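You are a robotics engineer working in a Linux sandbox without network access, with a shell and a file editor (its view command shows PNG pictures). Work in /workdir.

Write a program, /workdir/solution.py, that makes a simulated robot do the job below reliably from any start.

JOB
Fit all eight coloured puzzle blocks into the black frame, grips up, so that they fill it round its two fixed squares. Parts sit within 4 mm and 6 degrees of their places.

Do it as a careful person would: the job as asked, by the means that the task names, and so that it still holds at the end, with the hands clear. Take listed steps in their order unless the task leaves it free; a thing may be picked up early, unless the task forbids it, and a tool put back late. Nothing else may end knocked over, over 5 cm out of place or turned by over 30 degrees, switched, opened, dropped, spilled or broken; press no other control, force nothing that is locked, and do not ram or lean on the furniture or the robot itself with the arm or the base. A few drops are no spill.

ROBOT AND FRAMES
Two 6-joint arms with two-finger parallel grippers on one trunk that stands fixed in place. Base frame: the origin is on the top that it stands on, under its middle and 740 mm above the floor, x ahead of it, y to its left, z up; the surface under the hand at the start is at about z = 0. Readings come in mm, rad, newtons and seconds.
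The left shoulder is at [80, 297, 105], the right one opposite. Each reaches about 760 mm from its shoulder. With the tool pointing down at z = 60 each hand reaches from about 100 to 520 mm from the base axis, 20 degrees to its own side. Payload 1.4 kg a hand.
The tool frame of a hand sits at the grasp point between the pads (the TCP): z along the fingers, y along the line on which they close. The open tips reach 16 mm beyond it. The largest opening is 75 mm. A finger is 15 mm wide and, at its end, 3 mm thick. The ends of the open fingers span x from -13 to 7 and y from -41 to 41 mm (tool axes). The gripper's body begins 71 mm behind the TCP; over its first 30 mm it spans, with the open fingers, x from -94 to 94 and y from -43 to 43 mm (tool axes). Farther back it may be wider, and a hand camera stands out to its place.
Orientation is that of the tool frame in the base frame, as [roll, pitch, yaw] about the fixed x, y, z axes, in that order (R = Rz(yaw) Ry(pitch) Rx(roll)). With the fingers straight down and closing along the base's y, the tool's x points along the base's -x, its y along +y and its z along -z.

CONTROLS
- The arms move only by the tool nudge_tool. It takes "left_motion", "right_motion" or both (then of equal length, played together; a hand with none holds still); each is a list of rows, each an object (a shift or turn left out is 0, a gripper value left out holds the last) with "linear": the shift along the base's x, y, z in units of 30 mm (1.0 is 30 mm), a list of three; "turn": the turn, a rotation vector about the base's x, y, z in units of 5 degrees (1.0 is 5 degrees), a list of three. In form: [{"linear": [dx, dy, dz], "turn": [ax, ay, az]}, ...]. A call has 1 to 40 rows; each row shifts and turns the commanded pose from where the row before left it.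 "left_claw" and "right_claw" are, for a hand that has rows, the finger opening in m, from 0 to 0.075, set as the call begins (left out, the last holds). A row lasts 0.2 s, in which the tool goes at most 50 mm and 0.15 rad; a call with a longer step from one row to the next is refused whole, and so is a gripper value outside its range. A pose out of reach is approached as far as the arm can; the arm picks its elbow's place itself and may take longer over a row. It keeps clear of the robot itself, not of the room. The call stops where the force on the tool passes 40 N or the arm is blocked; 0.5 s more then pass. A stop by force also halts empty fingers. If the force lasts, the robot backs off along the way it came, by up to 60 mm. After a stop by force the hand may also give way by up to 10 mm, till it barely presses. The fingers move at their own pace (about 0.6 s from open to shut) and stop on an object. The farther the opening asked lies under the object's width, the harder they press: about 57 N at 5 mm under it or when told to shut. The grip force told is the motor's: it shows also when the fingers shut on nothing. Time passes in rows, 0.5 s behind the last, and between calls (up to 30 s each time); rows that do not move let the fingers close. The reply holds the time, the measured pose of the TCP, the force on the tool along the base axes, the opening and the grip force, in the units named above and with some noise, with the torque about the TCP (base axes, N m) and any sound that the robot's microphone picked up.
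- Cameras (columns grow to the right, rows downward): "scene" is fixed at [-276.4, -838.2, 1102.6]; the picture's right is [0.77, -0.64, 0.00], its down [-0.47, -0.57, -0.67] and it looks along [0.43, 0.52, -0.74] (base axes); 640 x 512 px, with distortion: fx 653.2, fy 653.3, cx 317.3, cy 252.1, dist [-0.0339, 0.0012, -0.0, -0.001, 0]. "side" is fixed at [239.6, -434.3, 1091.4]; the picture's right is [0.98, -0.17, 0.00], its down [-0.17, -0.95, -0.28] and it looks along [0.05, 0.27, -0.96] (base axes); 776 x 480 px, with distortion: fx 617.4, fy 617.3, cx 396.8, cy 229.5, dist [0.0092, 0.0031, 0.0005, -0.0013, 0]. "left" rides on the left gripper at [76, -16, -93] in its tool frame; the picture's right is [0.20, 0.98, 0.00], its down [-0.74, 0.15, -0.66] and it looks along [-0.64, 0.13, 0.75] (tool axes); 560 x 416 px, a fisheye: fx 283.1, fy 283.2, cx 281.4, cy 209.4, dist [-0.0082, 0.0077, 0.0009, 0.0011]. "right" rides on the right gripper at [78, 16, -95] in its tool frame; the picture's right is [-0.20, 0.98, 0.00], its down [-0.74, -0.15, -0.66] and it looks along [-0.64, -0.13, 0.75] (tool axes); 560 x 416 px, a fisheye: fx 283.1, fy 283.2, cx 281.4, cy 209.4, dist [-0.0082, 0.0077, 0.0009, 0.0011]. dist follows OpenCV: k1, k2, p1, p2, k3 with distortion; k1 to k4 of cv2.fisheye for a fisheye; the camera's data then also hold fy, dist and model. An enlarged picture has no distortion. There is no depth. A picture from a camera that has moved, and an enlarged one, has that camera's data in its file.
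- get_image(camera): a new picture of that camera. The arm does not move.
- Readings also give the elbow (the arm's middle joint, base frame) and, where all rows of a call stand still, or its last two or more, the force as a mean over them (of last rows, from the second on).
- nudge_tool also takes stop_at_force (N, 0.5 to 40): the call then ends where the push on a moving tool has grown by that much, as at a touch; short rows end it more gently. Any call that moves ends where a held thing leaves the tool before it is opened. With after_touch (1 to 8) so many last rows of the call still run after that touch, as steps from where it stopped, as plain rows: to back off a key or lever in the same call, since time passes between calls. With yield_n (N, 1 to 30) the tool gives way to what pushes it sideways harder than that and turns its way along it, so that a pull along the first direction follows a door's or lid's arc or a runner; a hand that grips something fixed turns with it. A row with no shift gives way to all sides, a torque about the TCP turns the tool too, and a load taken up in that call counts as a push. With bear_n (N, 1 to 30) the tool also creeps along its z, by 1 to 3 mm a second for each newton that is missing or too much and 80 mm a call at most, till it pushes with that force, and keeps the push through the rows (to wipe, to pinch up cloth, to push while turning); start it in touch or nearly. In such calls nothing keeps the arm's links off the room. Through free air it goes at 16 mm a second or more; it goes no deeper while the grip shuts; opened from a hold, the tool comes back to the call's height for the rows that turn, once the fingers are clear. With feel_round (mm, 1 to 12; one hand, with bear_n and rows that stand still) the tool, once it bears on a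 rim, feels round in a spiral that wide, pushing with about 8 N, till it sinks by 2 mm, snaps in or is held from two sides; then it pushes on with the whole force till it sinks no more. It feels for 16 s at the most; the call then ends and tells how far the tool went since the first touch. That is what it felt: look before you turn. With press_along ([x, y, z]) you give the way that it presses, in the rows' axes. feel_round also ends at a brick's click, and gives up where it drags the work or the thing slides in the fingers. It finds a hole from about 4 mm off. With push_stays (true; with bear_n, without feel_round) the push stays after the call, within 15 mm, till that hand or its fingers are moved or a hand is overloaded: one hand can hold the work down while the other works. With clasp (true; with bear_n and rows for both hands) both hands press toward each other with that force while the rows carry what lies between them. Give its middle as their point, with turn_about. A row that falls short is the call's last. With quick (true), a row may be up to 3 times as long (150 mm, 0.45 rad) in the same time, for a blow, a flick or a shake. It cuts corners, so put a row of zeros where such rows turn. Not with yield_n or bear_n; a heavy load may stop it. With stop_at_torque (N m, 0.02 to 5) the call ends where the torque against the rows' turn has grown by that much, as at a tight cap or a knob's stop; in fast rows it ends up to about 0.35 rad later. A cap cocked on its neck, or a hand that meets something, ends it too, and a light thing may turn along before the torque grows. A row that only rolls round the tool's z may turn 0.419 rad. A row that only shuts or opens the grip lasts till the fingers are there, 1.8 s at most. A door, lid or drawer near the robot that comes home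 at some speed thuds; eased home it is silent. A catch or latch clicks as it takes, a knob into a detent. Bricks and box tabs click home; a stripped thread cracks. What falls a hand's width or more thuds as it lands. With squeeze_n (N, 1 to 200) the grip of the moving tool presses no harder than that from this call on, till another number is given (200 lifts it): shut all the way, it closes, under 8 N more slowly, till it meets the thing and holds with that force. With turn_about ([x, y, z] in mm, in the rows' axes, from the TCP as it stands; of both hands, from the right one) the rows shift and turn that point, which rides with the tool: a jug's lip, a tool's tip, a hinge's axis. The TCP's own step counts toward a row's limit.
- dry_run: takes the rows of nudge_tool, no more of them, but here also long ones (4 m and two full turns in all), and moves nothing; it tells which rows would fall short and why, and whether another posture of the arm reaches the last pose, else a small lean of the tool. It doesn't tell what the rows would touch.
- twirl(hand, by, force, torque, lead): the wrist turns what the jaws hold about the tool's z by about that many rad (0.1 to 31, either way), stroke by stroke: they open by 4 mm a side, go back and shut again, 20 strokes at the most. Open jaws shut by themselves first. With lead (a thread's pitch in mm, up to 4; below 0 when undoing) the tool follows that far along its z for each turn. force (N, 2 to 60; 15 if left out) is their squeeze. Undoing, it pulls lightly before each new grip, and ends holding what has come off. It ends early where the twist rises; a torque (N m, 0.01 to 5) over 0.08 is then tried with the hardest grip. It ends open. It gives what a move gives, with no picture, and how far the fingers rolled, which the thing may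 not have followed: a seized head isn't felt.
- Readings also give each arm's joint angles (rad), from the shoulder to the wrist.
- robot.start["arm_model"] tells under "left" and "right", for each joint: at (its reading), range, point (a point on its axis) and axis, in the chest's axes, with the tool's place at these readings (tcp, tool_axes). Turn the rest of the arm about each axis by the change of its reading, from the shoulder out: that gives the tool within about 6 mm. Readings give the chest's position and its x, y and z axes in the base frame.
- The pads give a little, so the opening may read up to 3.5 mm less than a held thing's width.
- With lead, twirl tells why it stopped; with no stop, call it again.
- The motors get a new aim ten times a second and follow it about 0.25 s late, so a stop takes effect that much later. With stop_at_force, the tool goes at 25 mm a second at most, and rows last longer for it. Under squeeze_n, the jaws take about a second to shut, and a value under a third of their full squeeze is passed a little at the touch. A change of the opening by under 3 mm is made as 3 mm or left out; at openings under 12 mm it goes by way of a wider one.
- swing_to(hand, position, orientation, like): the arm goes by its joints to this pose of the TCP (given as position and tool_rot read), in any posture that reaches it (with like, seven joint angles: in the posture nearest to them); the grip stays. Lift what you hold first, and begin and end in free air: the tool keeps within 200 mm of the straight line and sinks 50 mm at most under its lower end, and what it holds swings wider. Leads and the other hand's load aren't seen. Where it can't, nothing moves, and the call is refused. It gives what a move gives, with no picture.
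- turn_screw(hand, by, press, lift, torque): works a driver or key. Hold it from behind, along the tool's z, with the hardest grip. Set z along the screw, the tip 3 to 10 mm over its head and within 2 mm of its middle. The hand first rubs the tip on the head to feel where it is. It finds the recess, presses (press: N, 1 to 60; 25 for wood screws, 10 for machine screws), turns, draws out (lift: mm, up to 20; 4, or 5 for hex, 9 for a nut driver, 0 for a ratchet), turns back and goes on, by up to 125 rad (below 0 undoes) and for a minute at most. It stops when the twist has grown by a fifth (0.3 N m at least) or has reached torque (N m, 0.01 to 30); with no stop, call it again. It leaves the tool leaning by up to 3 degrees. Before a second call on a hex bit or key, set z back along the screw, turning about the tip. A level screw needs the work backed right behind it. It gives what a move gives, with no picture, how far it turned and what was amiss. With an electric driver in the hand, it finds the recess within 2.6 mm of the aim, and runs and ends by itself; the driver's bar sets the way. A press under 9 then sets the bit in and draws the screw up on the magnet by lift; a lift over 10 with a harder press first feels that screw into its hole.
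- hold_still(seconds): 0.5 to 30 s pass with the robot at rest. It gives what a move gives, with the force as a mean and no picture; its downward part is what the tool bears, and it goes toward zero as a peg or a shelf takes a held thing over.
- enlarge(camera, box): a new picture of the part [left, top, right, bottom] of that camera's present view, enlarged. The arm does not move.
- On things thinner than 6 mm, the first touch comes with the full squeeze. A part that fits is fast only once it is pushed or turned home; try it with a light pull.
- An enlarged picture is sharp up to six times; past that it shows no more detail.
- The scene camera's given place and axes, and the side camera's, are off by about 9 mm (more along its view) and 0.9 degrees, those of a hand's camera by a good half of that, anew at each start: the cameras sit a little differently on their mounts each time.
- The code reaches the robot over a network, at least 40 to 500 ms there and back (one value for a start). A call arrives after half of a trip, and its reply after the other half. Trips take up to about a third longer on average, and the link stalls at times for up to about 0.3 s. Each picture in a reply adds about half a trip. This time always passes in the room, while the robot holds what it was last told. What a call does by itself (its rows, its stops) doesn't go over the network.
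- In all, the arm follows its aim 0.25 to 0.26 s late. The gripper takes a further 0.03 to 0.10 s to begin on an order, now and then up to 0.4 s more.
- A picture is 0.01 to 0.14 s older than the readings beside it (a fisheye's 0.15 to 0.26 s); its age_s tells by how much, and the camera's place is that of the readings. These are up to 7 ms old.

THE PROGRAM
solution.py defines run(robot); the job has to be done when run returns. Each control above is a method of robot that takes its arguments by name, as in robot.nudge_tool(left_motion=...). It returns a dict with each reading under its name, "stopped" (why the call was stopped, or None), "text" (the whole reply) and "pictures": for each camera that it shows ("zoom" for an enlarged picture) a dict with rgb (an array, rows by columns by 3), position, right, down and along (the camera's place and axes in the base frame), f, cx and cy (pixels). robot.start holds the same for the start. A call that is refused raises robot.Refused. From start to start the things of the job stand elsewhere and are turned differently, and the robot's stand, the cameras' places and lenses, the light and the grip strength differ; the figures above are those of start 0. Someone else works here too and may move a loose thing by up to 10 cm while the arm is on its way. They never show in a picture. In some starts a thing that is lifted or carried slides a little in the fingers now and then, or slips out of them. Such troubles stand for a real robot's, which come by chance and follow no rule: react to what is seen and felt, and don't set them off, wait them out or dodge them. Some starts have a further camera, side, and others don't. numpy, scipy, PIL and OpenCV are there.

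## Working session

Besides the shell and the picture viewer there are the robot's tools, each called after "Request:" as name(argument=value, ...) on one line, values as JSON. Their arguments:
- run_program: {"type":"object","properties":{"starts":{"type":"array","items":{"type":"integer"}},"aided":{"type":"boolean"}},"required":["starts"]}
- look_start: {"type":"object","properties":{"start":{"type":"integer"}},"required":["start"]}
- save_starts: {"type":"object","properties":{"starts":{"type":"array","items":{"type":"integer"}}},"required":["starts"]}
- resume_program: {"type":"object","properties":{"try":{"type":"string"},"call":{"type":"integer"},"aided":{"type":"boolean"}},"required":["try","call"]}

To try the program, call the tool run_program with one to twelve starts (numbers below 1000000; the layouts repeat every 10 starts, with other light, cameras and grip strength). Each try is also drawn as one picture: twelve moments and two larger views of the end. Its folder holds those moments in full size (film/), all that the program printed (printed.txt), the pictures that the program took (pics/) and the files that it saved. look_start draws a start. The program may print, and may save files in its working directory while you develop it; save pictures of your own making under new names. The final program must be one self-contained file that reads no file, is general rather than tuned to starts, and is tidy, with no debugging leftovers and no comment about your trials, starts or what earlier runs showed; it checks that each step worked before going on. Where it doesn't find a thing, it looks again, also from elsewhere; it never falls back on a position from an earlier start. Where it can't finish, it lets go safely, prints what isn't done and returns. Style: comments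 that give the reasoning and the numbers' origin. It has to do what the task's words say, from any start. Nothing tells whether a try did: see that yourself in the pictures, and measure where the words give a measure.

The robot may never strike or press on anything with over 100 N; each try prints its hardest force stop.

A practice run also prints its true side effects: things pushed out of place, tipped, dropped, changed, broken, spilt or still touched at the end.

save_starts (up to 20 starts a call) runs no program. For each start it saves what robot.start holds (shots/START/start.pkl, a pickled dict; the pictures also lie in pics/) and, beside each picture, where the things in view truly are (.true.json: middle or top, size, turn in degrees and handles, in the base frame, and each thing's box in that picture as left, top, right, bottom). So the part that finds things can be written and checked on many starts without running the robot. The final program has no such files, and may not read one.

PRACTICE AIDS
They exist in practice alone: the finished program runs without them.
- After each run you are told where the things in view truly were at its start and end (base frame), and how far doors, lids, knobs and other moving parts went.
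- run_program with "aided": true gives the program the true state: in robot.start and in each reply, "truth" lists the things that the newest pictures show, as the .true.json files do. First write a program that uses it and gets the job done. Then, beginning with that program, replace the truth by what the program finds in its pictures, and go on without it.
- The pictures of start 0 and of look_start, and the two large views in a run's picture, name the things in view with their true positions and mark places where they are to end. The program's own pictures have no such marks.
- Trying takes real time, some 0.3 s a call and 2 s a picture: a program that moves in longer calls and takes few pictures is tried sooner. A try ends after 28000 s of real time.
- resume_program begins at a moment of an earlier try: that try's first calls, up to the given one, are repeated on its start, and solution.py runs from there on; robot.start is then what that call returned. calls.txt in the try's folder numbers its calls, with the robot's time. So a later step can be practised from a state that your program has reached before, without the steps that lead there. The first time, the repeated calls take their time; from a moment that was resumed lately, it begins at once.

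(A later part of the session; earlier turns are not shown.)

```bash
cd /workdir && ls && wc -l src/*.py && cat build.sh && cat debug.py && cat src/a_geom.py src/b_view.py
```

```text
M15.pkl
build.sh
debug.py
dev.py
ds.py
e3.py
e4.py
e5.py
e6.py
e7.py
explore.py
fr.py
fr2.py
kf.py
kin.py
pics
puz.py
runs
shots
solution.py
src
src_v1
src_v2
src_v3
start0
t1.pkl
t1.py
t10.py
t11.py
t12.py
t13.py
t14.py
t15.py
t16.py
t17.py
t18.py
t19.py
t2.py
t20.py
t21.py
t22.py
t23.py
t24.py
t25.py
t26.py
t27.pkl
t27.py
t3.py
t4.py
t5.py
t6.py
t7.py
t8.py
t9.py
tools.py
view
vis0.py
  177 src/a_geom.py
  238 src/b_view.py
   85 src/c_find.py
  202 src/d_arm.py
   79 src/e_eye.py
   93 src/f_plan.py
  489 src/g_job.py
 1363 total
cd /workdir; cat src/[a-y]_*.py debug.py > solution.py


import pickle, traceback, os, time
np.set_printoptions(precision=2,suppress=True,linewidth=190)
LOG=[]; NV=[0]
def overlay(view,bodies,camera=None,z=1.0,gamma=.7):
    camera=view.pose if camera is None else camera
    im=cv2.resize((255*(view.rgb/255)**gamma).astype(np.uint8),None,fx=z,fy=z,interpolation=cv2.INTER_CUBIC)
    m=cv2.resize(view.masked,im.shape[1::-1],interpolation=cv2.INTER_NEAREST)
    cv2.drawContours(im,cv2.findContours(m,cv2.RETR_LIST,cv2.CHAIN_APPROX_NONE)[0],-1,(0,255,255),1)
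    for b in bodies:
        i,px,n,rim=visible_edges(view,camera,b,bodies,0)
        for u,r in zip(px,rim): cv2.circle(im,tuple(int(round(x)) for x in (u+.5)*z-.5),1,(255,0,255) if r else (255,255,0),-1)
    return im
def note(*w):
    if len(w)>1 and isinstance(w[1],View):
        tag,v,B,cam=w; NV[0]+=1; os.makedirs('ov',exist_ok=True)
        cv2.imwrite(f'ov/{NV[0]:03d}.jpg',overlay(v,B,cam)[...,::-1])
        d={k:x for k,x in v.__dict__.items() if k!='maps'}; d['rgb']=cv2.imencode('.png',v.rgb.astype(np.uint8))[1]; d['masked']=cv2.imencode('.png',v.masked)[1]
        pickle.dump((tag,d,[(b.solid.name,b.at,b.expected,b.held,b.seen,b.matched) for b in B],cam),open(f'ov/{NV[0]:03d}.pkl','wb'))
        print(f'   [{NV[0]}]',tag,' '.join(f'{b.solid.name[:3]} {b.support:.2f}/{b.seen}' for b in B))
    else: print(*[f'{x:.2f}' if isinstance(x,float) else x for x in w],f'#{len(LOG)}')
class Logged:
    def __init__(s,robot): s.r=robot; s.start=robot.start; s.Refused=robot.Refused; s.n=0
    def __getattr__(s,n):
        def f(**kw):
            r=getattr(s.r,n)(**kw); s.n+=1
            LOG.append((n,kw,{k:v for k,v in r.items() if k not in('pictures','text')}))
            if r.get('stopped'): print('STOPPED',s.n,r['stopped'])
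            if 'sound' in r['text'].lower() or 'heard' in r['text'].lower(): print('SOUND',s.n,[l for l in r['text'].splitlines() if 'sound' in l.lower() or 'heard' in l.lower()])
            odd=[l[:250] for l in r['text'].splitlines() if not l.startswith(('left_','right','chest','t:','stopped'))]
            if odd and n in('nudge_tool','swing_to'): print('TEXT',s.n,odd)
            return r
        return f
_run=run
def run(robot):
    try: _run(Logged(robot))
    except Exception: traceback.print_exc(file=__import__('sys').stdout)
    finally: pickle.dump(LOG,open('log.pkl','wb'))
import contextlib
import itertools

import cv2
import numpy as np
from scipy.optimize import least_squares
from scipy.spatial import cKDTree
from scipy.spatial.transform import Rotation

# ---------------------------------------------------------------- the parts (mm)
CELL, COLUMNS, ROWS = 20.0, 7, 6
GAP = 0.41
FOOT, THICK, TOP, CHAMFER, GRIP, TALL = 1.3, 10.6, 11.25, 0.45, 6.3, 27.45
WALL, RIM, BEVEL = 9.95, 11.05, 1.35
BOARD_Z, FLOOR_Z = 8.0, 13.0
BOARD = np.array([335.0, 140.0])
SHAPES = {
    "red": [(0, 0), (-1, 0), (1, 0), (2, 0), (0, 1)],
    "orange": [(0, 0), (-1, 0), (1, 0), (-1, 1), (1, 1)],
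    "yellow": [(0, 0), (0, 1), (-1, -1), (0, -1), (1, -1)],
    "green": [(0, 0), (-1, 0), (1, 0), (1, 1), (-1, -1)],
    "teal": [(0, 0), (1, 0), (2, 0), (0, -1), (-1, -1)],
    "blue": [(0, 0), (-1, 0), (1, 0), (0, -1), (1, -1)],
    "purple": [(0, 0), (0, 1), (0, -1), (-1, -1), (-2, -1)],
    "white": [(0, 0), (1, 0), (-1, 0), (-2, 0), (1, -1)],
}
HUES = {"red": 2, "orange": 23, "yellow": 48, "green": 108, "teal": 175, "blue": 212, "purple": 268}
UP = np.array([0.0, 0.0, 1.0])


# ---------------------------------------------------------------- rigid poses (4 x 4)
def pose(shift=(0, 0, 0), turn=(0, 0, 0)):
    """A pose from a shift and a rotation vector."""
    T = np.eye(4)
    T[:3, :3] = cv2.Rodrigues(np.array(turn, float))[0]
    T[:3, 3] = shift
    return T


def inverse(T):
    out = np.eye(4)
    out[:3, :3] = T[:3, :3].T
    out[:3, 3] = -T[:3, :3].T @ T[:3, 3]
    return out


def moved(T, points):
    return np.asarray(points) @ T[:3, :3].T + T[:3, 3]


def turn_of(T):
    return Rotation.from_matrix(T[:3, :3]).as_rotvec()


def six(T):
    return np.r_[T[:3, 3], turn_of(T)]


def yaw_of(T):
    return np.arctan2(T[1, 0] - T[0, 1], T[0, 0] + T[1, 1])


def tilt_of(T):
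    return np.arccos(np.clip(T[2, 2], -1, 1))


def unit(v):
    return v / (np.linalg.norm(v, axis=-1, keepdims=True) + 1e-12)


# ---------------------------------------------------------------- solid models
def rectangle(x, y, half_x, half_y):
    return np.array([[x - half_x, y - half_y], [x + half_x, y - half_y],
                     [x + half_x, y + half_y], [x - half_x, y + half_y]])


def outline(cells, inset):
    """The corners of a block's outline, anticlockwise, so far inside its cells."""
    after = {}
    for x, y in cells:
        for dx, dy in ((0, -1), (1, 0), (0, 1), (-1, 0)):
            if (x + dx, y + dy) not in cells:
                after[2 * x + dx + dy, 2 * y + dy - dx] = (2 * x + dx - dy, 2 * y + dy + dx)
    ring = [min(after)]
    while after[ring[-1]] != ring[0]:
        ring.append(after[ring[-1]])
    ring = np.array(ring, float)
    way = np.sign(np.roll(ring, -1, 0) - ring)
    inward = np.c_[-way[:, 1], way[:, 0]]
    corners = ring * CELL / 2 + inset * (inward + np.roll(inward, 1, 0))
    return corners[(way != np.roll(way, 1, 0)).any(1)]


def ring_edges(corners, z, face=1, spare=1.5):
    """Samples round a level ring: point, direction and the normals of the two faces that meet there.

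    face is -1 for a ring under its side; spare is left free at each corner."""
    out = []
    for corner, side in zip(corners, np.roll(corners, -1, 0) - corners):
        length, way = np.linalg.norm(side), np.r_[unit(side), 0]
        out += [(np.r_[corner, z] + s * way, way, face * UP, np.cross(way, UP))
                for s in np.linspace(spare, length - spare, 7 * round(length / CELL))]
    return out


def post_edges(corners, low, high):
    """The same for the upright edges at a ring's corners."""
    normals = np.cross(np.c_[unit(np.roll(corners, -1, 0) - corners), np.zeros(len(corners))], UP)
    return [((*corner, z), UP, normals[i], normals[i - 1])
            for i, corner in enumerate(corners) for z in np.linspace(low, high, 6)[1:-1]]


class Solid:
    """Edge samples to fit a part by, and boxes that tell what it hides."""

    def __init__(self, name, edges, boxes):
        self.name = name
        self.points, self.ways, self.first, self.second = np.array(edges, float).transpose(1, 0, 2)
        self.boxes = np.array(boxes, float)
        self.corners = np.array([list(itertools.product(*box.T)) for box in self.boxes])

    def crossed(self, points, eye):
        """Whether each line of sight meets the solid before its point, and whether behind it."""
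        step = eye - points
        step = 1 / np.where(np.abs(step) < 1e-9, 1e-9, step)
        enter, leave = -np.inf, np.inf
        for k in range(3):
            a, b = ((self.boxes[:, side, k, None] - points[:, k]) * step[:, k] for side in (0, 1))
            enter, leave = np.maximum(enter, np.minimum(a, b)), np.minimum(leave, np.maximum(a, b))
        met = leave > enter
        return (met & (leave > 0) & (enter < 1)).any(0), (met & (leave <= 0)).any(0)


def block_solid(name):
    """A block; its origin is under the middle of its grip."""
    cells = SHAPES[name]
    spans = [(a, b) for a in cells for b in cells if a != b and a[0] <= b[0] and a[1] <= b[1]
             and all((x, y) in cells for x in range(a[0], b[0] + 1) for y in range(a[1], b[1] + 1))]
    spans = [(a, b) for a, b in spans
             if not any((c, d) != (a, b) and min(*np.subtract(a, c), *np.subtract(d, b)) >= 0 for c, d in spans)]
    body, grip = outline(cells, GAP), rectangle(0, 0, GRIP, GRIP)
    edges = ring_edges(body, FOOT, -1) + post_edges(body, FOOT, THICK)
    edges += ring_edges(grip, TOP) + ring_edges(grip, TALL) + post_edges(grip, TOP, TALL)
    boxes = [[(-GRIP, -GRIP, TOP), (GRIP, GRIP, TALL)]]
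    for inset, top in ((GAP, THICK), (GAP + CHAMFER, TOP)):
        half = CELL / 2 - inset
        edges += ring_edges(outline(cells, inset), top)
        boxes += [[(*(CELL * np.array(a) - half), FOOT), (*(CELL * np.array(b) + half), top)] for a, b in spans]
    return Solid(name, edges, boxes)


def cell_centre(cell):
    return CELL * (np.array(cell, float) - [(COLUMNS - 1) / 2, (ROWS - 1) / 2])


def frame_solid(fixed):
    """The frame with the given fixed squares; its origin is in the middle of its floor."""
    x, y = COLUMNS * CELL / 2 + GAP, ROWS * CELL / 2 + GAP
    X, Y, half = x + WALL, y + WALL, CELL / 2 - GAP
    inner, outer, side = rectangle(0, 0, x, y)[::-1], rectangle(0, 0, X, Y), RIM - BEVEL
    edges = ring_edges(inner, 0, -1) + ring_edges(inner, side)
    edges += ring_edges(rectangle(0, 0, x + BEVEL, y + BEVEL)[::-1], RIM)
    # The outer edges are left out near the corners, where the board's black stops touch them.
    edges += ring_edges(outer, 0, -1, spare=22) + ring_edges(outer, RIM, spare=22)
    boxes = []
    for inset, top in ((0, side), (BEVEL, RIM)):
        boxes += [[(-X, -Y, 0), (-x - inset, Y, top)], [(x + inset, -Y, 0), (X, Y, top)],
                  [(-X, -Y, 0), (X, -y - inset, top)], [(-X, y + inset, 0), (X, Y, top)]]
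        for centre in map(cell_centre, fixed):
            boxes.append([(*(centre - half + inset), 0), (*(centre + half - inset), top)])
            edges += ring_edges(rectangle(*centre, half - inset, half - inset), top)
    for centre in map(cell_centre, fixed):
        edges += ring_edges(rectangle(*centre, half, half), 0, -1) + post_edges(rectangle(*centre, half, half), 0, side)
    return Solid("frame", edges, boxes)


BLOCKS = {name: block_solid(name) for name in SHAPES}


# ---------------------------------------------------------------- pictures
class View:
    """A picture with its lens model and the camera's pose as the robot gives it."""

    def __init__(self, picture):
        self.rgb = picture["rgb"].astype(np.float32)
        self.size = np.array(self.rgb.shape[1::-1])
        self.focal = np.array([picture["f"], picture.get("fy", picture["f"])])
        self.centre = np.array([picture["cx"], picture["cy"]])
        self.fisheye = picture.get("model") == "fisheye"
        self.dist = np.array(picture.get("dist", np.zeros(4)))
        self.pose = pose(picture["position"])
        axes = np.array([picture["right"], picture["down"], picture["along"]]).T
        self.pose[:3, :3] = Rotation.from_matrix(axes).as_matrix()
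        self.masked = np.zeros(self.rgb.shape[:2], np.uint8)  # pixels that show the hand or nothing
        self.maps = {}

    def bend(self, square):
        k = self.dist
        return 1 + square * (k[0] + square * (k[1] + self.fisheye * square * (k[2] + square * k[3])))

    def project(self, points):
        """Pixels of points given in the camera's frame."""
        if self.fisheye:
            radius = np.hypot(points[..., :1], points[..., 1:2]) + 1e-9
            flat = points[..., :2] * np.arctan2(radius, points[..., 2:]) / radius
        else:
            flat = np.clip(points[..., :2] / np.maximum(points[..., 2:], 1e-3), -3, 3)
        return flat * self.bend((flat ** 2).sum(-1, keepdims=True)) * self.focal + self.centre

    def rays(self, pixels):
        flat = bent = (np.asarray(pixels, float) - self.centre) / self.focal
        for _ in range(4):
            flat = bent / self.bend((flat ** 2).sum(-1, keepdims=True))
        if not self.fisheye:
            return unit(np.concatenate([flat, np.ones_like(flat[..., :1])], -1))
        angle = np.linalg.norm(flat, axis=-1, keepdims=True)
        return np.concatenate([unit(flat) * np.sin(angle), np.cos(angle)], -1)

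    def on_level(self, pixels, z):
        """Where the pixels' lines of sight meet the height z, in the base frame."""
        rays = self.rays(pixels) @ self.pose[:3, :3].T
        return self.pose[:3, 3] + rays * (z - self.pose[2, 3]) / np.minimum(rays[..., 2:], -1e-3)

    def shows(self, pixels, margin=0):
        inside = ((pixels >= margin) & (pixels <= self.size - 1 - margin)).all(-1)
        x, y = np.moveaxis(np.clip(pixels, 0, self.size - 1).round().astype(int), -1, 0)
        return inside & (self.masked[y, x] == 0)

    def likeness(self, name):
        """For each pixel, from 0 to 1, how much it looks like the named part."""
        if not self.maps:
            smooth = cv2.GaussianBlur(self.rgb, (0, 0), 0.7)
            hue, saturation, value = cv2.split(cv2.cvtColor(smooth / 255, cv2.COLOR_RGB2HSV))
            plain = (saturation < 0.35) & (value > 0.22) & (self.masked == 0)
            level = np.median(value[plain]) if plain.any() else 0.5
            self.maps = {"hue": hue, "value": value / level, "saturation": saturation,
                         "vivid": ramp(saturation, 0.3, 0.55) * ramp(saturation * value / level, 0.08, 0.2)}
        if name not in self.maps:
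            value, vivid = self.maps["value"], self.maps["vivid"]
            if name == "frame":
                found = ramp(value, 0.7, 0.45) * (1 - vivid)
            elif name == "white":
                found = np.log(value * (1 - self.maps["saturation"]) + 0.2)
            else:
                def away(hue):
                    return np.abs((self.maps["hue"] - hue + 180) % 360 - 180)
                rival = np.min([away(hue) for other, hue in HUES.items() if other != name], 0)
                found = vivid * ramp(rival - away(HUES[name]), -4, 4) * ramp(away(HUES[name]), 35, 25)
            self.maps[name] = found.astype(np.float32)
        return self.maps[name]


def ramp(x, zero, one):
    return np.clip((x - zero) / (one - zero), 0, 1)


def sample(image, pixels):
    return cv2.remap(image, np.float32(pixels), None, cv2.INTER_LINEAR, borderMode=cv2.BORDER_REPLICATE)


# ---------------------------------------------------------------- fitting solids to edges
# The least and the most by which a pose is taken to be off once its outline fits (mm, rad).
SCATTER = [0.7, 0.7, 0.4, 0.004, 0.004, 0.01], [2, 2, 2, 0.025, 0.025, 0.025]


class Body:
    """A solid at a pose, with the spread (shift and turn along its own axes) that the pose may be off."""

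    def __init__(self, solid, at, spread=None, held=False):
        self.solid, self.at, self.expected, self.spread = solid, at.copy(), at.copy(), spread
        self.held = held  # a held body moves with the camera
        self.seen = self.matched = self.score = 0

    @property
    def support(self):
        return self.matched / max(self.seen, 1)


def visible_edges(view, camera, body, bodies, margin):
    """A body's edge samples that the picture shows: indices, pixels, outward normals, and which are outline."""
    solid, T = body.solid, inverse(camera) @ body.at
    lifted = solid.points + 0.03 * (solid.first + solid.second)
    hidden, backed = solid.crossed(lifted, inverse(T)[:3, 3])
    index = np.flatnonzero(~hidden & view.shows(view.project(moved(T, solid.points)), margin))
    for other in bodies:
        if other is not body and len(index):
            back = inverse(other.at)
            index = index[~other.solid.crossed(moved(back @ body.at, lifted[index]), moved(back, camera[:3, 3]))[0]]
    points = solid.points[index]
    pixels = view.project(moved(T, points))
    along = unit(view.project(moved(T, points + 0.1 * solid.ways[index])) - pixels)
    normals = along[:, ::-1] * [1, -1]
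    away = solid.second[index] + np.where(backed[index, None], -1, 1) * solid.first[index]
    normals *= np.sign(((view.project(moved(T, points + 0.1 * away)) - pixels) * normals).sum(1, keepdims=True))
    return index, pixels, normals, ~backed[index]


def steps_across(image, pixels, normals, reach):
    """How much the image falls outward across each edge sample, at offsets half a pixel apart."""
    offsets = np.arange(-reach - 1.25, reach + 1.3, 0.5)
    line = pixels[:, None] + normals[:, None] * offsets[:, None]
    beside = (normals[:, ::-1] * [1.2, -1.2])[:, None]
    profile = (sample(image, line - beside) + sample(image, line) + sample(image, line + beside)) / 3
    return offsets[:-3] + 0.75, profile[:, :-3] - profile[:, 3:]


def nearest_peaks(offsets, steps, expected, width):
    """The clearest step near each expected offset: where it is, and how strong."""
    peaks = steps[:, 1:-1] * ((steps[:, 1:-1] >= steps[:, 2:]) & (steps[:, 1:-1] > steps[:, :-2]))
    apart = np.abs(offsets[1:-1] - np.reshape(expected, (-1, 1))) / width
    peaks = peaks * (apart <= 1)
    best, rows = (peaks * np.exp(-apart ** 2)).argmax(1), np.arange(len(steps))
    before, top, after = (steps[rows, best + k] for k in range(3))
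    shift = np.clip(0.25 * (before - after) / np.minimum(before - 2 * top + after, -1e-9), -0.5, 0.5)
    return offsets[best + 1] + shift, peaks[rows, best]


def pixel_slopes(view, T, points, normals):
    """How far edge samples move across themselves in the picture, with their body's pose and with the camera's."""
    seen = moved(T, points)
    slope = np.array([((view.project(seen + 0.01 * axis) - view.project(seen)) * normals).sum(1)
                      for axis in np.eye(3)]).T * 100
    own = slope @ T[:3, :3]
    return np.c_[own, np.cross(points, own), -slope, -np.cross(seen, slope)]


def consensus(offsets, steps, slopes):
    """The offsets at which one change of pose puts most edge samples on a step.

    Left to itself, a fit settles on whichever of several parallel edges lies nearest, so many fits
    are run side by side from scattered poses. The slopes are scaled to the pose's spread."""
    table = np.array([nearest_peaks(offsets, steps, offset, 8) for offset in offsets[::2]])
    changes = np.random.default_rng(0).normal(size=(150, 6)) * np.linspace(0, 1.5, 150)[:, None]
    for scale in (5, 3, 2, 1.4, 1, 1):
        expected = changes @ slopes.T
        rows = np.clip(np.rint(expected - offsets[0]), 0, len(table) - 1).astype(int)
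        found, strength = np.moveaxis(table[rows, :, np.arange(len(slopes))], -1, 0)
        weight = np.sqrt(ramp(strength, 4, 60)) / (1 + ((found - expected) / scale) ** 2)
        normal = (slopes.T * weight[:, None]) @ slopes + np.eye(6) * scale ** 2
        changes = np.linalg.solve(normal, ((weight * found) @ slopes)[..., None])[..., 0]
    return expected[np.argmax(weight.sum(1) - 0.5 * (changes ** 2).sum(1))]


def match_edges(view, camera, bodies, reach, coarse):
    """Pairs each body's visible edge samples with places in the picture, up to `reach` pixels off.

    Coarse matching follows only the outline in the part's own colour, which nothing else is mistaken
    for. Fine matching takes every edge, save those that have another too close beside them."""
    edges = [visible_edges(view, camera, body, bodies, 3) for body in bodies]
    all_pixels, all_normals = (np.concatenate([e[k] for e in edges]) for k in (1, 2))
    # The upper edge of a block's chamfer is faint: it gives way to the lower one where they merge.
    faint = [body.solid.points[edge[0], 2] == TOP for body, edge in zip(bodies, edges)]
    tree, all_faint = cKDTree(all_pixels), np.concatenate(faint)
    matches = []
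    for body, (index, pixels, normals, rim), own_faint in zip(bodies, edges, faint):
        keep = body.solid.points[index, 2] == THICK if body.solid.name == "white" else rim
        if len(index) and not coarse:
            near = np.minimum(tree.query(pixels, 8, distance_upper_bound=8)[1], len(all_pixels) - 1)
            apart = all_pixels[near] - pixels[:, None]
            across = np.abs((apart * normals[:, None]).sum(2))
            rival = (np.abs((all_normals[near] * normals[:, None]).sum(2)) > 0.9) & (all_faint[near] <= own_faint[:, None])
            keep = ~(rival & (across > 0.3) & (across < 3) & (np.linalg.norm(apart, axis=2) < 8)).any(1)
        index, pixels, normals = index[keep], pixels[keep], normals[keep]
        offset = weight = np.zeros(0)
        if len(index) and coarse:
            offsets, steps = steps_across(view.likeness(body.solid.name), pixels, normals, reach)
            offset, strength = nearest_peaks(offsets, np.maximum(steps, 0), 0, reach)
            weight = ramp(strength, 0.08, 0.3)
        elif len(index):
            offsets, steps = steps_across(view.rgb, pixels, normals, reach)
            steps, expected = np.linalg.norm(steps, axis=2), 0
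            if reach > 3:
                spread = np.clip(0 if body.spread is None else body.spread, *SCATTER)
                slopes = pixel_slopes(view, inverse(camera) @ body.at, body.solid.points[index], normals)
                expected = consensus(offsets, steps, slopes[:, :6] * spread)
            offset, strength = nearest_peaks(offsets, steps, expected, min(reach, 3))
            weight = ramp(strength, 4, 25)
        matches.append((index, pixels + normals * offset[:, None], normals, weight))
    return matches


def refine(view, bodies, reaches, camera=None, camera_spread=None, coarse=False):
    """Moves the bodies that have a spread, and the camera if it has one, till the edges fit. Returns the camera."""
    camera = expected = view.pose if camera is None else camera
    size = 6 * len(bodies) + 6
    for reach in reaches:
        matches = match_edges(view, camera, bodies, reach, coarse)
        for round_ in range(3):
            scale = 0.3 * reach / (1 + round_ * (0.5 if coarse else 0.2 * reach))
            normal, pull = np.zeros((size, size)), np.zeros(size)
            for k, (body, (index, found, normals, weight)) in enumerate(zip(bodies, matches)):
                T, points = inverse(camera) @ body.at, body.solid.points[index]
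                miss = ((found - view.project(moved(T, points))) * normals).sum(1)
                J = pixel_slopes(view, T, points, normals)
                J[:, 6:] *= not body.held
                # Neighbouring samples err alike, so each counts as if it were a pixel or more off.
                w = weight / (1 + (miss / scale) ** 2) / max(1, scale) ** 2
                rows = np.r_[6 * k:6 * k + 6, size - 6:size]
                normal[np.ix_(rows, rows)] += J.T @ (J * w[:, None])
                pull[rows] += J.T @ (w * miss)
                body.seen, body.matched = len(index), int(((np.abs(miss) < 1) & (weight > 0.1)).sum())
            priors = [(b.spread, inverse(b.expected) @ b.at) for b in bodies] + [(camera_spread, inverse(expected) @ camera)]
            for k, (spread, off) in enumerate(priors):
                rows = np.arange(6 * k, 6 * k + 6)
                stiffness = 1e12 if spread is None else 1 / np.square(spread)
                normal[rows, rows] += stiffness
                pull[rows] -= stiffness * six(off)
            steps = np.linalg.solve(normal, pull).reshape(-1, 6)
            ride = camera @ pose(steps[-1, :3], steps[-1, 3:]) @ inverse(camera)
            camera = camera @ pose(steps[-1, :3], steps[-1, 3:])
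            for body, step in zip(bodies, steps):
                body.at = body.at @ pose(step[:3], step[3:])
                if body.held:
                    body.at, body.expected = ride @ body.at, ride @ body.expected
    return camera
```

```bash
cd /workdir && cat src/c_find.py src/d_arm.py
```

```text
# ---------------------------------------------------------------- finding a part anywhere in a picture
PIXEL, TILE = 2.0, 200  # mm: the grain of the view from above, and the tiles it is searched in


def from_above(view, name, centre, half, z):
    """The likeness map as seen from above on the height z, and where the picture covers it."""
    steps = np.arange(-half, half + 1) * PIXEL
    x, y = np.meshgrid(centre[0] + steps, centre[1] + steps)
    pixels = view.project(moved(inverse(view.pose), np.dstack([x, y, np.full_like(x, z)])))
    seen, likeness = view.shows(pixels), sample(view.likeness(name), pixels)
    if name == "white":
        # White is as light as the table: what marks it is a light strip narrower than 30 mm.
        disc = cv2.getStructuringElement(cv2.MORPH_ELLIPSE, (15, 15))
        likeness = ramp(cv2.morphologyEx(likeness, cv2.MORPH_TOPHAT, disc), 0.03, 0.25)
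    return likeness, seen


def stencil(solid, yaw, slant, half, level):
    """Weights that give 1 for the solid's silhouette on a clear ground and 0 for any even ground."""
    corners = moved(pose(turn=yaw * UP), solid.corners)
    if solid.name == "white":
        corners = corners[:, 1::2]  # only its top faces are light
    flat = (corners[..., :2] + (corners[..., 2:] - level) * slant) / PIXEL + half
    inside = np.zeros((2 * half + 1,) * 2, np.uint8)
    for box in flat:
        cv2.fillConvexPoly(inside, cv2.convexHull(np.int32(box * 16)), 1, shift=4)
    ring = cv2.dilate(inside, np.ones((7, 7), np.uint8)) - inside
    return np.float32(inside / inside.sum() - ring / ring.sum())


def guesses(view, solid, centre, radius, z):
    """Flat poses on the height z that the picture suggests for a solid, the best first."""
    reach = round((np.abs(solid.boxes).max() * 1.42 + 20) / PIXEL)
    half, eye, found = round(TILE / 2 / PIXEL), view.pose[:3, 3], []
    count = int(np.ceil(2 * radius / TILE))
    for tile in itertools.product((np.arange(count) - (count - 1) / 2) * TILE, repeat=2):
        middle = centre[:2] + np.array(tile)
        likeness, seen = from_above(view, solid.name, middle, half + reach, z + THICK)
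        slant = (middle - eye[:2]) / (eye[2] - z)
        if (likeness * seen).sum() * PIXEL ** 2 < CELL ** 2:
            continue
        likeness[~seen] = 0.25
        slant /= max(1, np.linalg.norm(slant) / 2)
        for yaw in np.radians(np.arange(0, 180, 6) if solid.name == "frame" else np.arange(0, 360, 12)):
            scores = cv2.matchTemplate(likeness, stencil(solid, yaw, slant, reach, THICK), cv2.TM_CCORR)
            _, score, _, spot = cv2.minMaxLoc(scores)
            found.append((score, yaw, middle + (np.array(spot) - half) * PIXEL))
    kept = []
    for score, yaw, place in sorted(found, key=lambda guess: -guess[0]):
        if score > 0.3 and all(np.linalg.norm(place - p) > 15 or np.cos(yaw - a) < 0.9 for _, a, p in kept):
            kept.append((score, yaw, place))
    return [(score, pose([*place, z], yaw * UP)) for score, yaw, place in kept]


def reaches_for(view, point, distance):
    """For something up to a distance off at a point: the search lengths in pixels, coarse and fine."""
    per_mm = view.focal[0] / np.linalg.norm(point - view.pose[:3, 3])
    coarse = [round(distance * per_mm * 0.7 ** k) + 2 for k in range(9) if distance * 0.7 ** k > 1.8]
    return coarse, [round(4 * per_mm) + 1, 3, 2, 2]


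def fit(view, solid, at, spread=(20, 20, 6, 0.15, 0.15, 0.3), distance=10):
    """Fits one solid. Left out, the spread is that of a flat guess, which may turn out to lie tilted."""
    body = Body(solid, at, spread)
    coarse, fine = reaches_for(view, at[:3, 3], distance)
    refine(view, [body], coarse, coarse=True)
    refine(view, [body], fine)
    # Folds and shadows offer edges anywhere, so the outline has to be of the right colour as well.
    coloured = match_edges(view, view.pose, [body], fine[0] // 3 + 1, coarse=True)[0][3]
    body.score = min(body.support, coloured.sum() / max(len(coloured), 20))
    return body


def search(view, solid, centre, radius):
    """The best fit of a solid within a radius of a place, or None."""
    best = None
    for _, at in guesses(view, solid, centre, radius, FLOOR_Z if solid.name == "frame" else BOARD_Z)[:5]:
        body = fit(view, solid, at)
        if best is None or body.score > best.score:
            best = body
        if best.score > 0.8:
            break
    return best


# ---------------------------------------------------------------- the arm
ELBOW = 0.45  # rad: the elbow is straight at 0.24, and near there the robot no longer follows the rows
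FRICTION = np.array([5.5, 24, 16, 15, 12, 14.5]) / 1000  # rad: how far a slowly turning joint trails its aim


class Kinematics:
    """The six turning joints of one arm, from robot.start["arm_model"]."""

    def __init__(self, start, side):
        model, chest = start["arm_model"][side], np.array(start["chest position"])
        self.used = [i for i, (low, high) in enumerate(model["range"]) if high > low]
        self.zero = np.array(model["at"])[self.used]
        self.low, self.high = np.array(model["range"])[self.used].T
        self.low[2] = ELBOW
        self.points = np.array(model["point"])[self.used] + chest
        self.axes = unit(np.array(model["axis"])[self.used])
        self.tool = pose(np.array(model["tcp"]) + chest)
        self.tool[:3, :3] = Rotation.from_matrix(np.array(model["tool_axes"]).T).as_matrix()

    def chain(self, joints):
        """The tool's pose, and each joint's point and axis."""
        T, points, axes = np.eye(4), np.zeros((6, 3)), np.zeros((6, 3))
        for i, angle in enumerate(joints - self.zero):
            points[i], axes[i] = T[:3, :3] @ self.points[i] + T[:3, 3], T[:3, :3] @ self.axes[i]
            step = pose(turn=self.axes[i] * angle)
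            step[:3, 3] = self.points[i] - step[:3, :3] @ self.points[i]
            T = T @ step
        return T @ self.tool, points, axes

    def forward(self, joints):
        return self.chain(joints)[0]

    def solve(self, goal, joints, margin=0.0):
        """Joint angles for a pose, starting from the given ones, and the miss that is left (mm; 1 rad is 200)."""
        lever, last = np.array([1, 1, 1, 200, 200, 200]), np.inf
        low, high = self.low + margin, self.high - margin
        for _ in range(40):
            T, points, axes = self.chain(joints)
            miss = lever * np.r_[goal[:3, 3] - T[:3, 3], cv2.Rodrigues(goal[:3, :3] @ T[:3, :3].T)[0].ravel()]
            size = np.linalg.norm(miss)
            if size < 0.005 or abs(last - size) < 0.002 * size:
                break
            J = np.r_[np.cross(axes, T[:3, 3] - points).T, axes.T] * lever[:, None]
            for _ in range(2):
                step = np.linalg.solve(J.T @ J + 20 * np.eye(6), J.T @ miss)
                J[:, np.where(step < 0, joints <= low, joints >= high)] = 0  # the others must do without a joint at its end
            joints = np.clip(joints + step / max(1, np.abs(step).max() / 0.5), low, high)
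            last = size
        return joints, size

    def posture(self, goal):
        """Joint angles for a pose with some travel to spare in every joint, or None."""
        seed = np.array([self.bearing(goal[:3, 3]), 0.5, 1.3, 1.3, np.pi / 2, 0.0])
        joints, miss = self.solve(goal, seed, margin=0.07)
        return joints if miss < 0.5 else None

    def fine_turns(self, goal, point, joints):
        """The turns of shoulder and wrist that take a point of the tool to its place at a pose, and square the yaw."""
        turns, chosen = np.zeros(6), [1, 3, 4, 5]
        for _ in range(3):
            T, points, axes = self.chain(joints + turns)
            J = np.r_[np.cross(axes, moved(T, point) - points).T, axes.T[2:]]
            miss = np.r_[moved(goal, point) - moved(T, point), turn_of(goal @ inverse(T))[2]]
            turns[chosen] += np.linalg.lstsq(J[:, chosen], miss, rcond=None)[0]
        return turns

    def bearing(self, point):
        return np.arctan2(*(point - self.points[0])[1::-1])

    def radius(self, point):
        return np.hypot(*(point - self.points[0])[:2])

    def at(self, radius, bearing, z):
        return np.array([*(self.points[0, :2] + radius * np.array([np.cos(bearing), np.sin(bearing)])), z])

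    def tipped(self, tool, height):
        """The pose to which the shoulder joint alone lifts the tool by about that height."""
        bearing = self.bearing(tool[:3, 3])
        pivot = self.at(self.radius(self.points[1]), bearing, self.points[1, 2])
        turn = np.array([np.sin(bearing), -np.cos(bearing), 0]) * height / np.hypot(*(tool[:3, 3] - pivot)[:2])
        return pose(pivot, turn) @ pose(-pivot) @ tool

    def raised(self, tool, height):
        """A pose that much higher: straight up near the base; far out the reach would not last for that."""
        return pose(height * UP) @ tool if self.radius(tool[:3, 3]) < 340 else self.tipped(tool, height)


class Stopped(Exception):
    """The robot ended a move early."""


class Arm:
    """Moves one arm by its joints. Friction leaves each joint short of its aim, so the aims lead by as much."""

    def __init__(self, robot, side):
        self.robot, self.side = robot, side
        self.model = Kinematics(robot.start, side)
        self.read(robot.start)
        self.aim = self.joints  # the commanded posture, which no reading tells

    def read(self, reply):
        side = self.side
        self.tool = pose(reply[side + "_position"])
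        self.tool[:3, :3] = Rotation.from_euler("xyz", reply[side + "_tool_rot"]).as_matrix()
        # The pose is told more finely than the joint angles are.
        self.angles = list(reply[side + "_joint angles"])
        self.joints = self.model.solve(self.tool, np.array(self.angles)[self.model.used])[0]
        self.opening = reply[side + "_grip_width"]

    def friction(self, joints):
        """It grows with the weight that the shoulder and the wrist hold out."""
        tool = self.model.forward(joints)
        lever = self.model.radius(moved(tool, -70 * UP))
        return FRICTION * [1, 0.1 + lever / 465, 1, 1 + 0.6 * np.hypot(*tool[:2, 2]), 1, 1]

    def anchor(self):
        """Rows only shift the commanded pose; a swing to where the tool stands sets it outright."""
        aim = self.joints
        try:
            self.read(self.robot.swing_to(hand=self.side, position=self.tool[:3, 3].tolist(), like=self.angles,
                                          orientation=Rotation.from_matrix(self.tool[:3, :3]).as_euler("xyz").tolist()))
            self.aim = aim
        except self.robot.Refused:
            note("ANCHOR REFUSED")

    def play(self, aims, opening=None):
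        """Runs through joint aims, a row each, or several where one would be too long."""
        rows, poses = [], [self.model.forward(joints) for joints in (self.aim, *aims)]
        for a, b in zip(poses, poses[1:]):
            shift, turn = b[:3, 3] - a[:3, 3], turn_of(b @ inverse(a))
            count = int(max(np.linalg.norm(shift) / 45, np.linalg.norm(turn) / 0.14)) + 1
            rows += [{"linear": (shift / 30 / count).tolist(), "turn": (np.degrees(turn) / 5 / count).tolist()}] * count
        claw = {} if opening is None else {self.side + "_claw": opening / 1000}
        for first in range(0, len(rows), 40):
            reply = self.robot.nudge_tool(**{self.side + "_motion": rows[first:first + 40]}, **claw)
            self.read(reply)
            if reply["stopped"]:
                self.aim = self.joints
                raise Stopped(reply["stopped"])
        self.aim = aims[-1]

    def follow(self, path, opening=None, lead=None):
        """Takes the joints themselves along a path of postures and leaves them at rest."""
        path = np.array(path)
        way = np.sign(np.diff(path, axis=0, prepend=[self.joints])) * (np.abs(path - self.joints).max(0) > 0.001)
        leads = way * ([self.friction(joints) for joints in path] if lead is None else lead)
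        aims = np.clip(path + leads, self.model.low, self.model.high)
        # The slack is taken up first, so that all joints set off together, and given back last, so that none creeps.
        self.play([self.joints + 0.7 * leads[0], *aims, aims[-1], aims[-1], path[-1]], opening)

    def line(self, goal, pace):
        """Postures to a pose, about `pace` mm apart; the tool swings round the shoulder and eases in and out."""
        model = self.model
        last = model.posture(goal)
        last = model.solve(goal, self.joints, margin=0.05)[0] if last is None else last
        ends = [(model.radius(p), model.bearing(p), p[2]) for p in (self.tool[:3, 3], model.forward(last)[:3, 3])]
        length = max(np.linalg.norm(goal[:3, 3] - self.tool[:3, 3]), 250 * np.abs(last - self.joints).max())
        path = []
        for share in (1 - np.cos(np.linspace(0, np.pi, int(1.2 * length / pace) + 4)[1:-1])) / 2:
            joints = self.joints + share * (last - self.joints)
            between = model.forward(joints)
            between[:3, 3] = model.at(*np.average(ends, 0, [1 - share, share]))
            fitted, miss = model.solve(between, joints, margin=0.03)
            path.append(fitted if miss < 1 else joints)
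        return path + [last]

    def go(self, goal, opening=None, pace=25):
        """A move through free air. Where the robot has cut it short to spare itself, the aim is set anew."""
        self.follow(self.line(goal, pace), opening)
        note("      go", (self.aim - self.joints) * 1000, six(inverse(goal) @ self.tool) * [1, 1, 1, 57, 57, 57])
        if np.abs(self.aim - self.joints).max() > 0.025:
            self.anchor()

    def inch(self, goal, point, lower=True):
        """Works a point of the tool to its place at a nearby pose, in steps of 4 mm at most. Tells whether it got there.

        Base and elbow stick the worst, so they rest. The wrist sets place and yaw, and the shoulder the
        height; without `lower` the wrist only makes ready for that. A joint that falls short is led
        farther the next time, up to a push of about 5 N."""
        friction, lever = self.friction(self.joints), self.model.radius(self.tool[:3, 3])
        lead, least = 0.8 * friction, [1, 1.0 / lever if lower else 1, 1, 0.0015, 0.0018, 0.004]
        for _ in range(12):
            turns = self.model.fine_turns(goal, point, self.joints)
            turns *= np.abs(turns) > least
            note("      inch", turns * 1000, lead * 1000)
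            if not turns.any():
                return True
            turns /= max(1, abs(turns[1]) * lever / 4, np.abs(turns).max() / 0.03)
            target = self.joints + turns
            self.follow(np.linspace(self.joints, target, 3 + int(np.abs(turns).max() / 0.008))[1:], lead=lead)
            short = np.sign(turns) * (target - self.joints)
            blocked = (lead >= friction + 0.012) & (short > 0.7 * np.abs(turns))
            if blocked[1] or (blocked.any() and not turns[1]):
                break
            lead = np.clip(lead + 1.2 * short, 0.5 * friction, friction + 0.012)
        return False

    def grip(self, opening):
        """Moves the fingers while the joints rest."""
        self.play([self.joints] * 5, opening)
```

```bash
cd /workdir && cat src/e_eye.py src/f_plan.py
```

```text
# ---------------------------------------------------------------- the hand's camera
TIP_X, TIP_Y, TIP_Z = 5.5, 1.5, 16.0  # a fingertip's corner nearest the camera; y from the pad outward
# Cuts through a finger, as the camera shows it: z, x of its back, y of its inner and outer face.
FINGER = [(16, -5.5, 0, 2.8), (0, -20, 0, 5.3), (-13, -30, 0.7, 7.4), (-33, -45, 2, 15.8),
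          (-54, -60, 3.5, 24.5), (-66, -66, 4, 24.5)]
LENS_RIM = 0.97  # rad off its axis, the fisheye's picture turns black


class Eye:
    """The camera on a hand. Its pictures come placed by the arm's reading, with the hand masked out."""

    def __init__(self, robot, arm):
        self.robot, self.arm = robot, arm
        self.lens = View(robot.start["pictures"][arm.side])
        self.mount = inverse(arm.tool) @ self.lens.pose

    def look(self, points=None, margin=8):
        """The whole picture, or an enlarged one of the given points."""
        camera = self.arm.tool @ self.mount
        if points is None:
            view = View(self.robot.get_image(camera=self.arm.side)["pictures"][self.arm.side])
            pixels = np.moveaxis(np.indices(view.size), 0, -1).transpose(1, 0, 2)
            view.masked[np.linalg.norm((pixels - view.centre) / view.focal, axis=2) > LENS_RIM] = 1
        else:
            pixels = self.lens.project(moved(inverse(camera), np.reshape(points, (-1, 3))))
            low = np.clip(pixels.min(0) - margin, 0, self.lens.size - 60)
            high = np.clip(pixels.max(0) + margin, low + 60, self.lens.size)
            box = [int(x) for x in (*low, *high)]
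            view = View(self.robot.enlarge(camera=self.arm.side, box=box)["pictures"]["zoom"])
        view.pose = camera
        self.mask(view)
        return view

    def mask(self, view):
        half, spare, pieces = self.arm.opening / 2, 0.9, []
        for side in (-1, 1):
            cuts = [[(x, side * (half + y), z + spare) for x in (back - spare, TIP_X + spare)
                     for y in (inner - spare, outer + spare)] for z, back, inner, outer in FINGER]
            pieces += [a + b for a, b in zip(cuts, cuts[1:])]
        pieces += [list(itertools.product((-60, 9), (y, y + 10), (-61, -110))) for y in range(-60, 60, 10)]
        for piece in pieces:
            points = moved(inverse(self.mount), piece)
            points[:, 2] = np.maximum(points[:, 2], 8)
            cv2.fillConvexPoly(view.masked, cv2.convexHull(np.int32(view.project(points) * 4)), 1, shift=2)

    def fingertips(self, view, top):
        """The pixels of slim dark tips, in a band of the fingers' front plane that ends at z = top."""
        grain, half = 0.1, self.arm.opening / 2 + 35
        y, z = np.meshgrid(np.arange(-half, half, grain), np.arange(top, top - 40, -grain))
        pixels = view.project(moved(inverse(self.mount), np.dstack([np.full_like(y, TIP_X), y, z])))
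        light = sample(cv2.GaussianBlur(view.rgb.max(2), (0, 0), 0.6), pixels)
        labels = cv2.connectedComponents(np.uint8(light < np.mean(np.percentile(light, [1, 60]))))[1]
        seen = []
        for label in set(labels[-1]) - {0, *labels[0], *labels[:, 0], *labels[:, -1]}:
            rows, columns = np.nonzero(labels == label)
            depth = (rows - rows.min()) * grain
            if depth.max() > 12 and np.ptp(columns[depth < 4]) * grain < 9:
                column = round(columns[depth < 1.5].mean())
                seen.append((column, pixels[rows.min(), column]))
        return np.array([pixel for _, pixel in sorted(seen, key=lambda tip: tip[0])])

    def calibrate(self):
        """Shifts the camera's mount till the fingertips are where it sees them. Needs a light ground.

        The mount is some 5 mm off along each axis; the slanted view doubles that along the fingers."""
        half = self.arm.opening / 2 + TIP_Y
        tips = np.array([[TIP_X, -half, TIP_Z], [TIP_X, half, TIP_Z]])
        view = self.look(moved(self.arm.tool, list(itertools.product([TIP_X], (-half - 25, half + 25), (-25, 70)))))
        for top in TIP_Z + 14 + np.array([0, 18, -18, 36, -36]):
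            seen = self.fingertips(view, top)
            if len(seen) == 2:
                found = least_squares(lambda shift: (view.project(moved(inverse(self.mount), tips - shift)) - seen).ravel(),
                                      np.zeros(3))
                if np.abs(found.fun).max() < 2.5 and np.linalg.norm(found.x) < 35:
                    self.mount = pose(found.x) @ self.mount
                    return True
        return False


# ---------------------------------------------------------------- the puzzle
def turned(cells, quarters):
    for _ in range(quarters % 4):
        cells = [(-y, x) for x, y in cells]
    return cells


def exact_cover(free, names):
    """For each block its grip's cell, quarter turns and cells, so that together they fill the free cells."""
    if not names:
        return None if free else {}
    first = min(free)
    for name, quarters in itertools.product(names, range(4)):
        shape = turned(SHAPES[name], quarters)
        x, y = np.subtract(first, min(shape))
        cells = {(x + dx, y + dy) for dx, dy in shape}
        rest = exact_cover(free - cells, [n for n in names if n != name]) if cells <= free else None
        if rest is not None:
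            return {name: ((x, y), quarters, cells), **rest}
    return None


class Puzzle:
    """The places of the blocks in the frame, and the room that is left between them."""

    def __init__(self, fixed, cover):
        self.solid = frame_solid(fixed)
        self.places = {name: pose([*cell_centre(cell), 0], quarters * np.pi / 2 * UP)
                       for name, (cell, quarters, _) in cover.items()}
        self.middles = {name: cell_centre(list(cells)).mean(0) for name, (_, _, cells) in cover.items()}
        owners = {cell: name for name, (_, _, cells) in cover.items() for cell in cells}
        # One row for each end of each cell side on a block's outline: the block, its neighbour, where, which way.
        self.joins = [(name, owners.get((x + dx, y + dy)), cell_centre((x + dx / 2 + end * dy, y + dy / 2 + end * dx)), (dx, dy))
                      for (x, y), name in owners.items() for dx, dy in ((1, 0), (0, 1), (-1, 0), (0, -1))
                      for end in (-0.47, 0.47) if owners.get((x + dx, y + dy)) != name]

    def offset(self, name, at):
        """How far a block is from its place: x and y of its middle, and its turn."""
        shift, middle = at @ inverse(self.places[name]), np.r_[self.middles[name], 0]
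        return np.r_[(moved(shift, middle) - middle)[:2], yaw_of(shift)]

    def shifted(self, name, offset, z):
        middle = np.r_[self.middles[name], 0]
        return pose(middle + [*offset[:2], z], offset[2] * UP) @ pose(-middle) @ self.places[name]

    def gaps(self, offsets):
        """The gap in mm at each join, for the given offsets of all blocks."""
        def shift(name, point):
            if name is None:
                return np.zeros(2)
            (x, y), offset = point - self.middles[name], offsets[name]
            return offset[:2] + offset[2] * np.array([-y, x])
        return np.array([2 * GAP + (shift(other, point) - shift(name, point)) @ way
                         for name, other, point, way in self.joins])

    def best_offset(self, name, placed):
        """The offset that leaves the most room for this block and for those still to come."""
        known = {other: self.offset(other, at) for other, at in placed.items() if other != name}
        free = [other for other in self.places if other not in known]
        scale = np.tile([1, 1, 1 / 30], len(free))

        def gaps(x):
            return self.gaps({**known, **dict(zip(free, (x * scale).reshape(-1, 3)))})
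        base = gaps(0 * scale)
        slopes = np.array([gaps(x) - base for x in np.eye(len(scale))]).T
        x = least_squares(lambda x: np.exp(np.minimum(-(base + slopes @ x) / 0.8, 20)), 0 * scale).x
        return (x * scale).reshape(-1, 3)[free.index(name)]

    def room(self, name, at, placed):
        """The narrowest gap between a block and the frame or the placed blocks."""
        offsets = {other: np.zeros(3) for other in self.places}
        offsets.update({other: self.offset(other, T) for other, T in {**placed, name: at}.items()})
        counts = [own == name and (other is None or other in placed) for own, other, _, _ in self.joins]
        return self.gaps(offsets)[counts].min(initial=2 * GAP)


# ---------------------------------------------------------------- holding a block
PAD = np.array([-1.0, 0.0, 9.5])  # the middle of the pads' last 13 mm, in the tool's frame


def pointing(place, heading, lean):
    """A tool pose with the fingers down, leaning toward the heading; the camera trails them."""
    return pose(place, heading * UP) @ pose(turn=(0, np.pi - lean, 0))


def hold_pose(heading, lean):
    """The tool's pose in the frame of a block whose grip it holds, the tips 3.5 mm over the block's body.

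    A hand that has to lean far is short of reach, and takes the grip up to 4 mm less deep."""
    height = THICK + 3.5 + 6.5 * (np.cos(lean) + np.sin(abs(lean)))
    return pointing(height * UP, heading, lean) @ pose(-PAD - 4 * ramp(lean, 0.7, 0.95) * UP)
```

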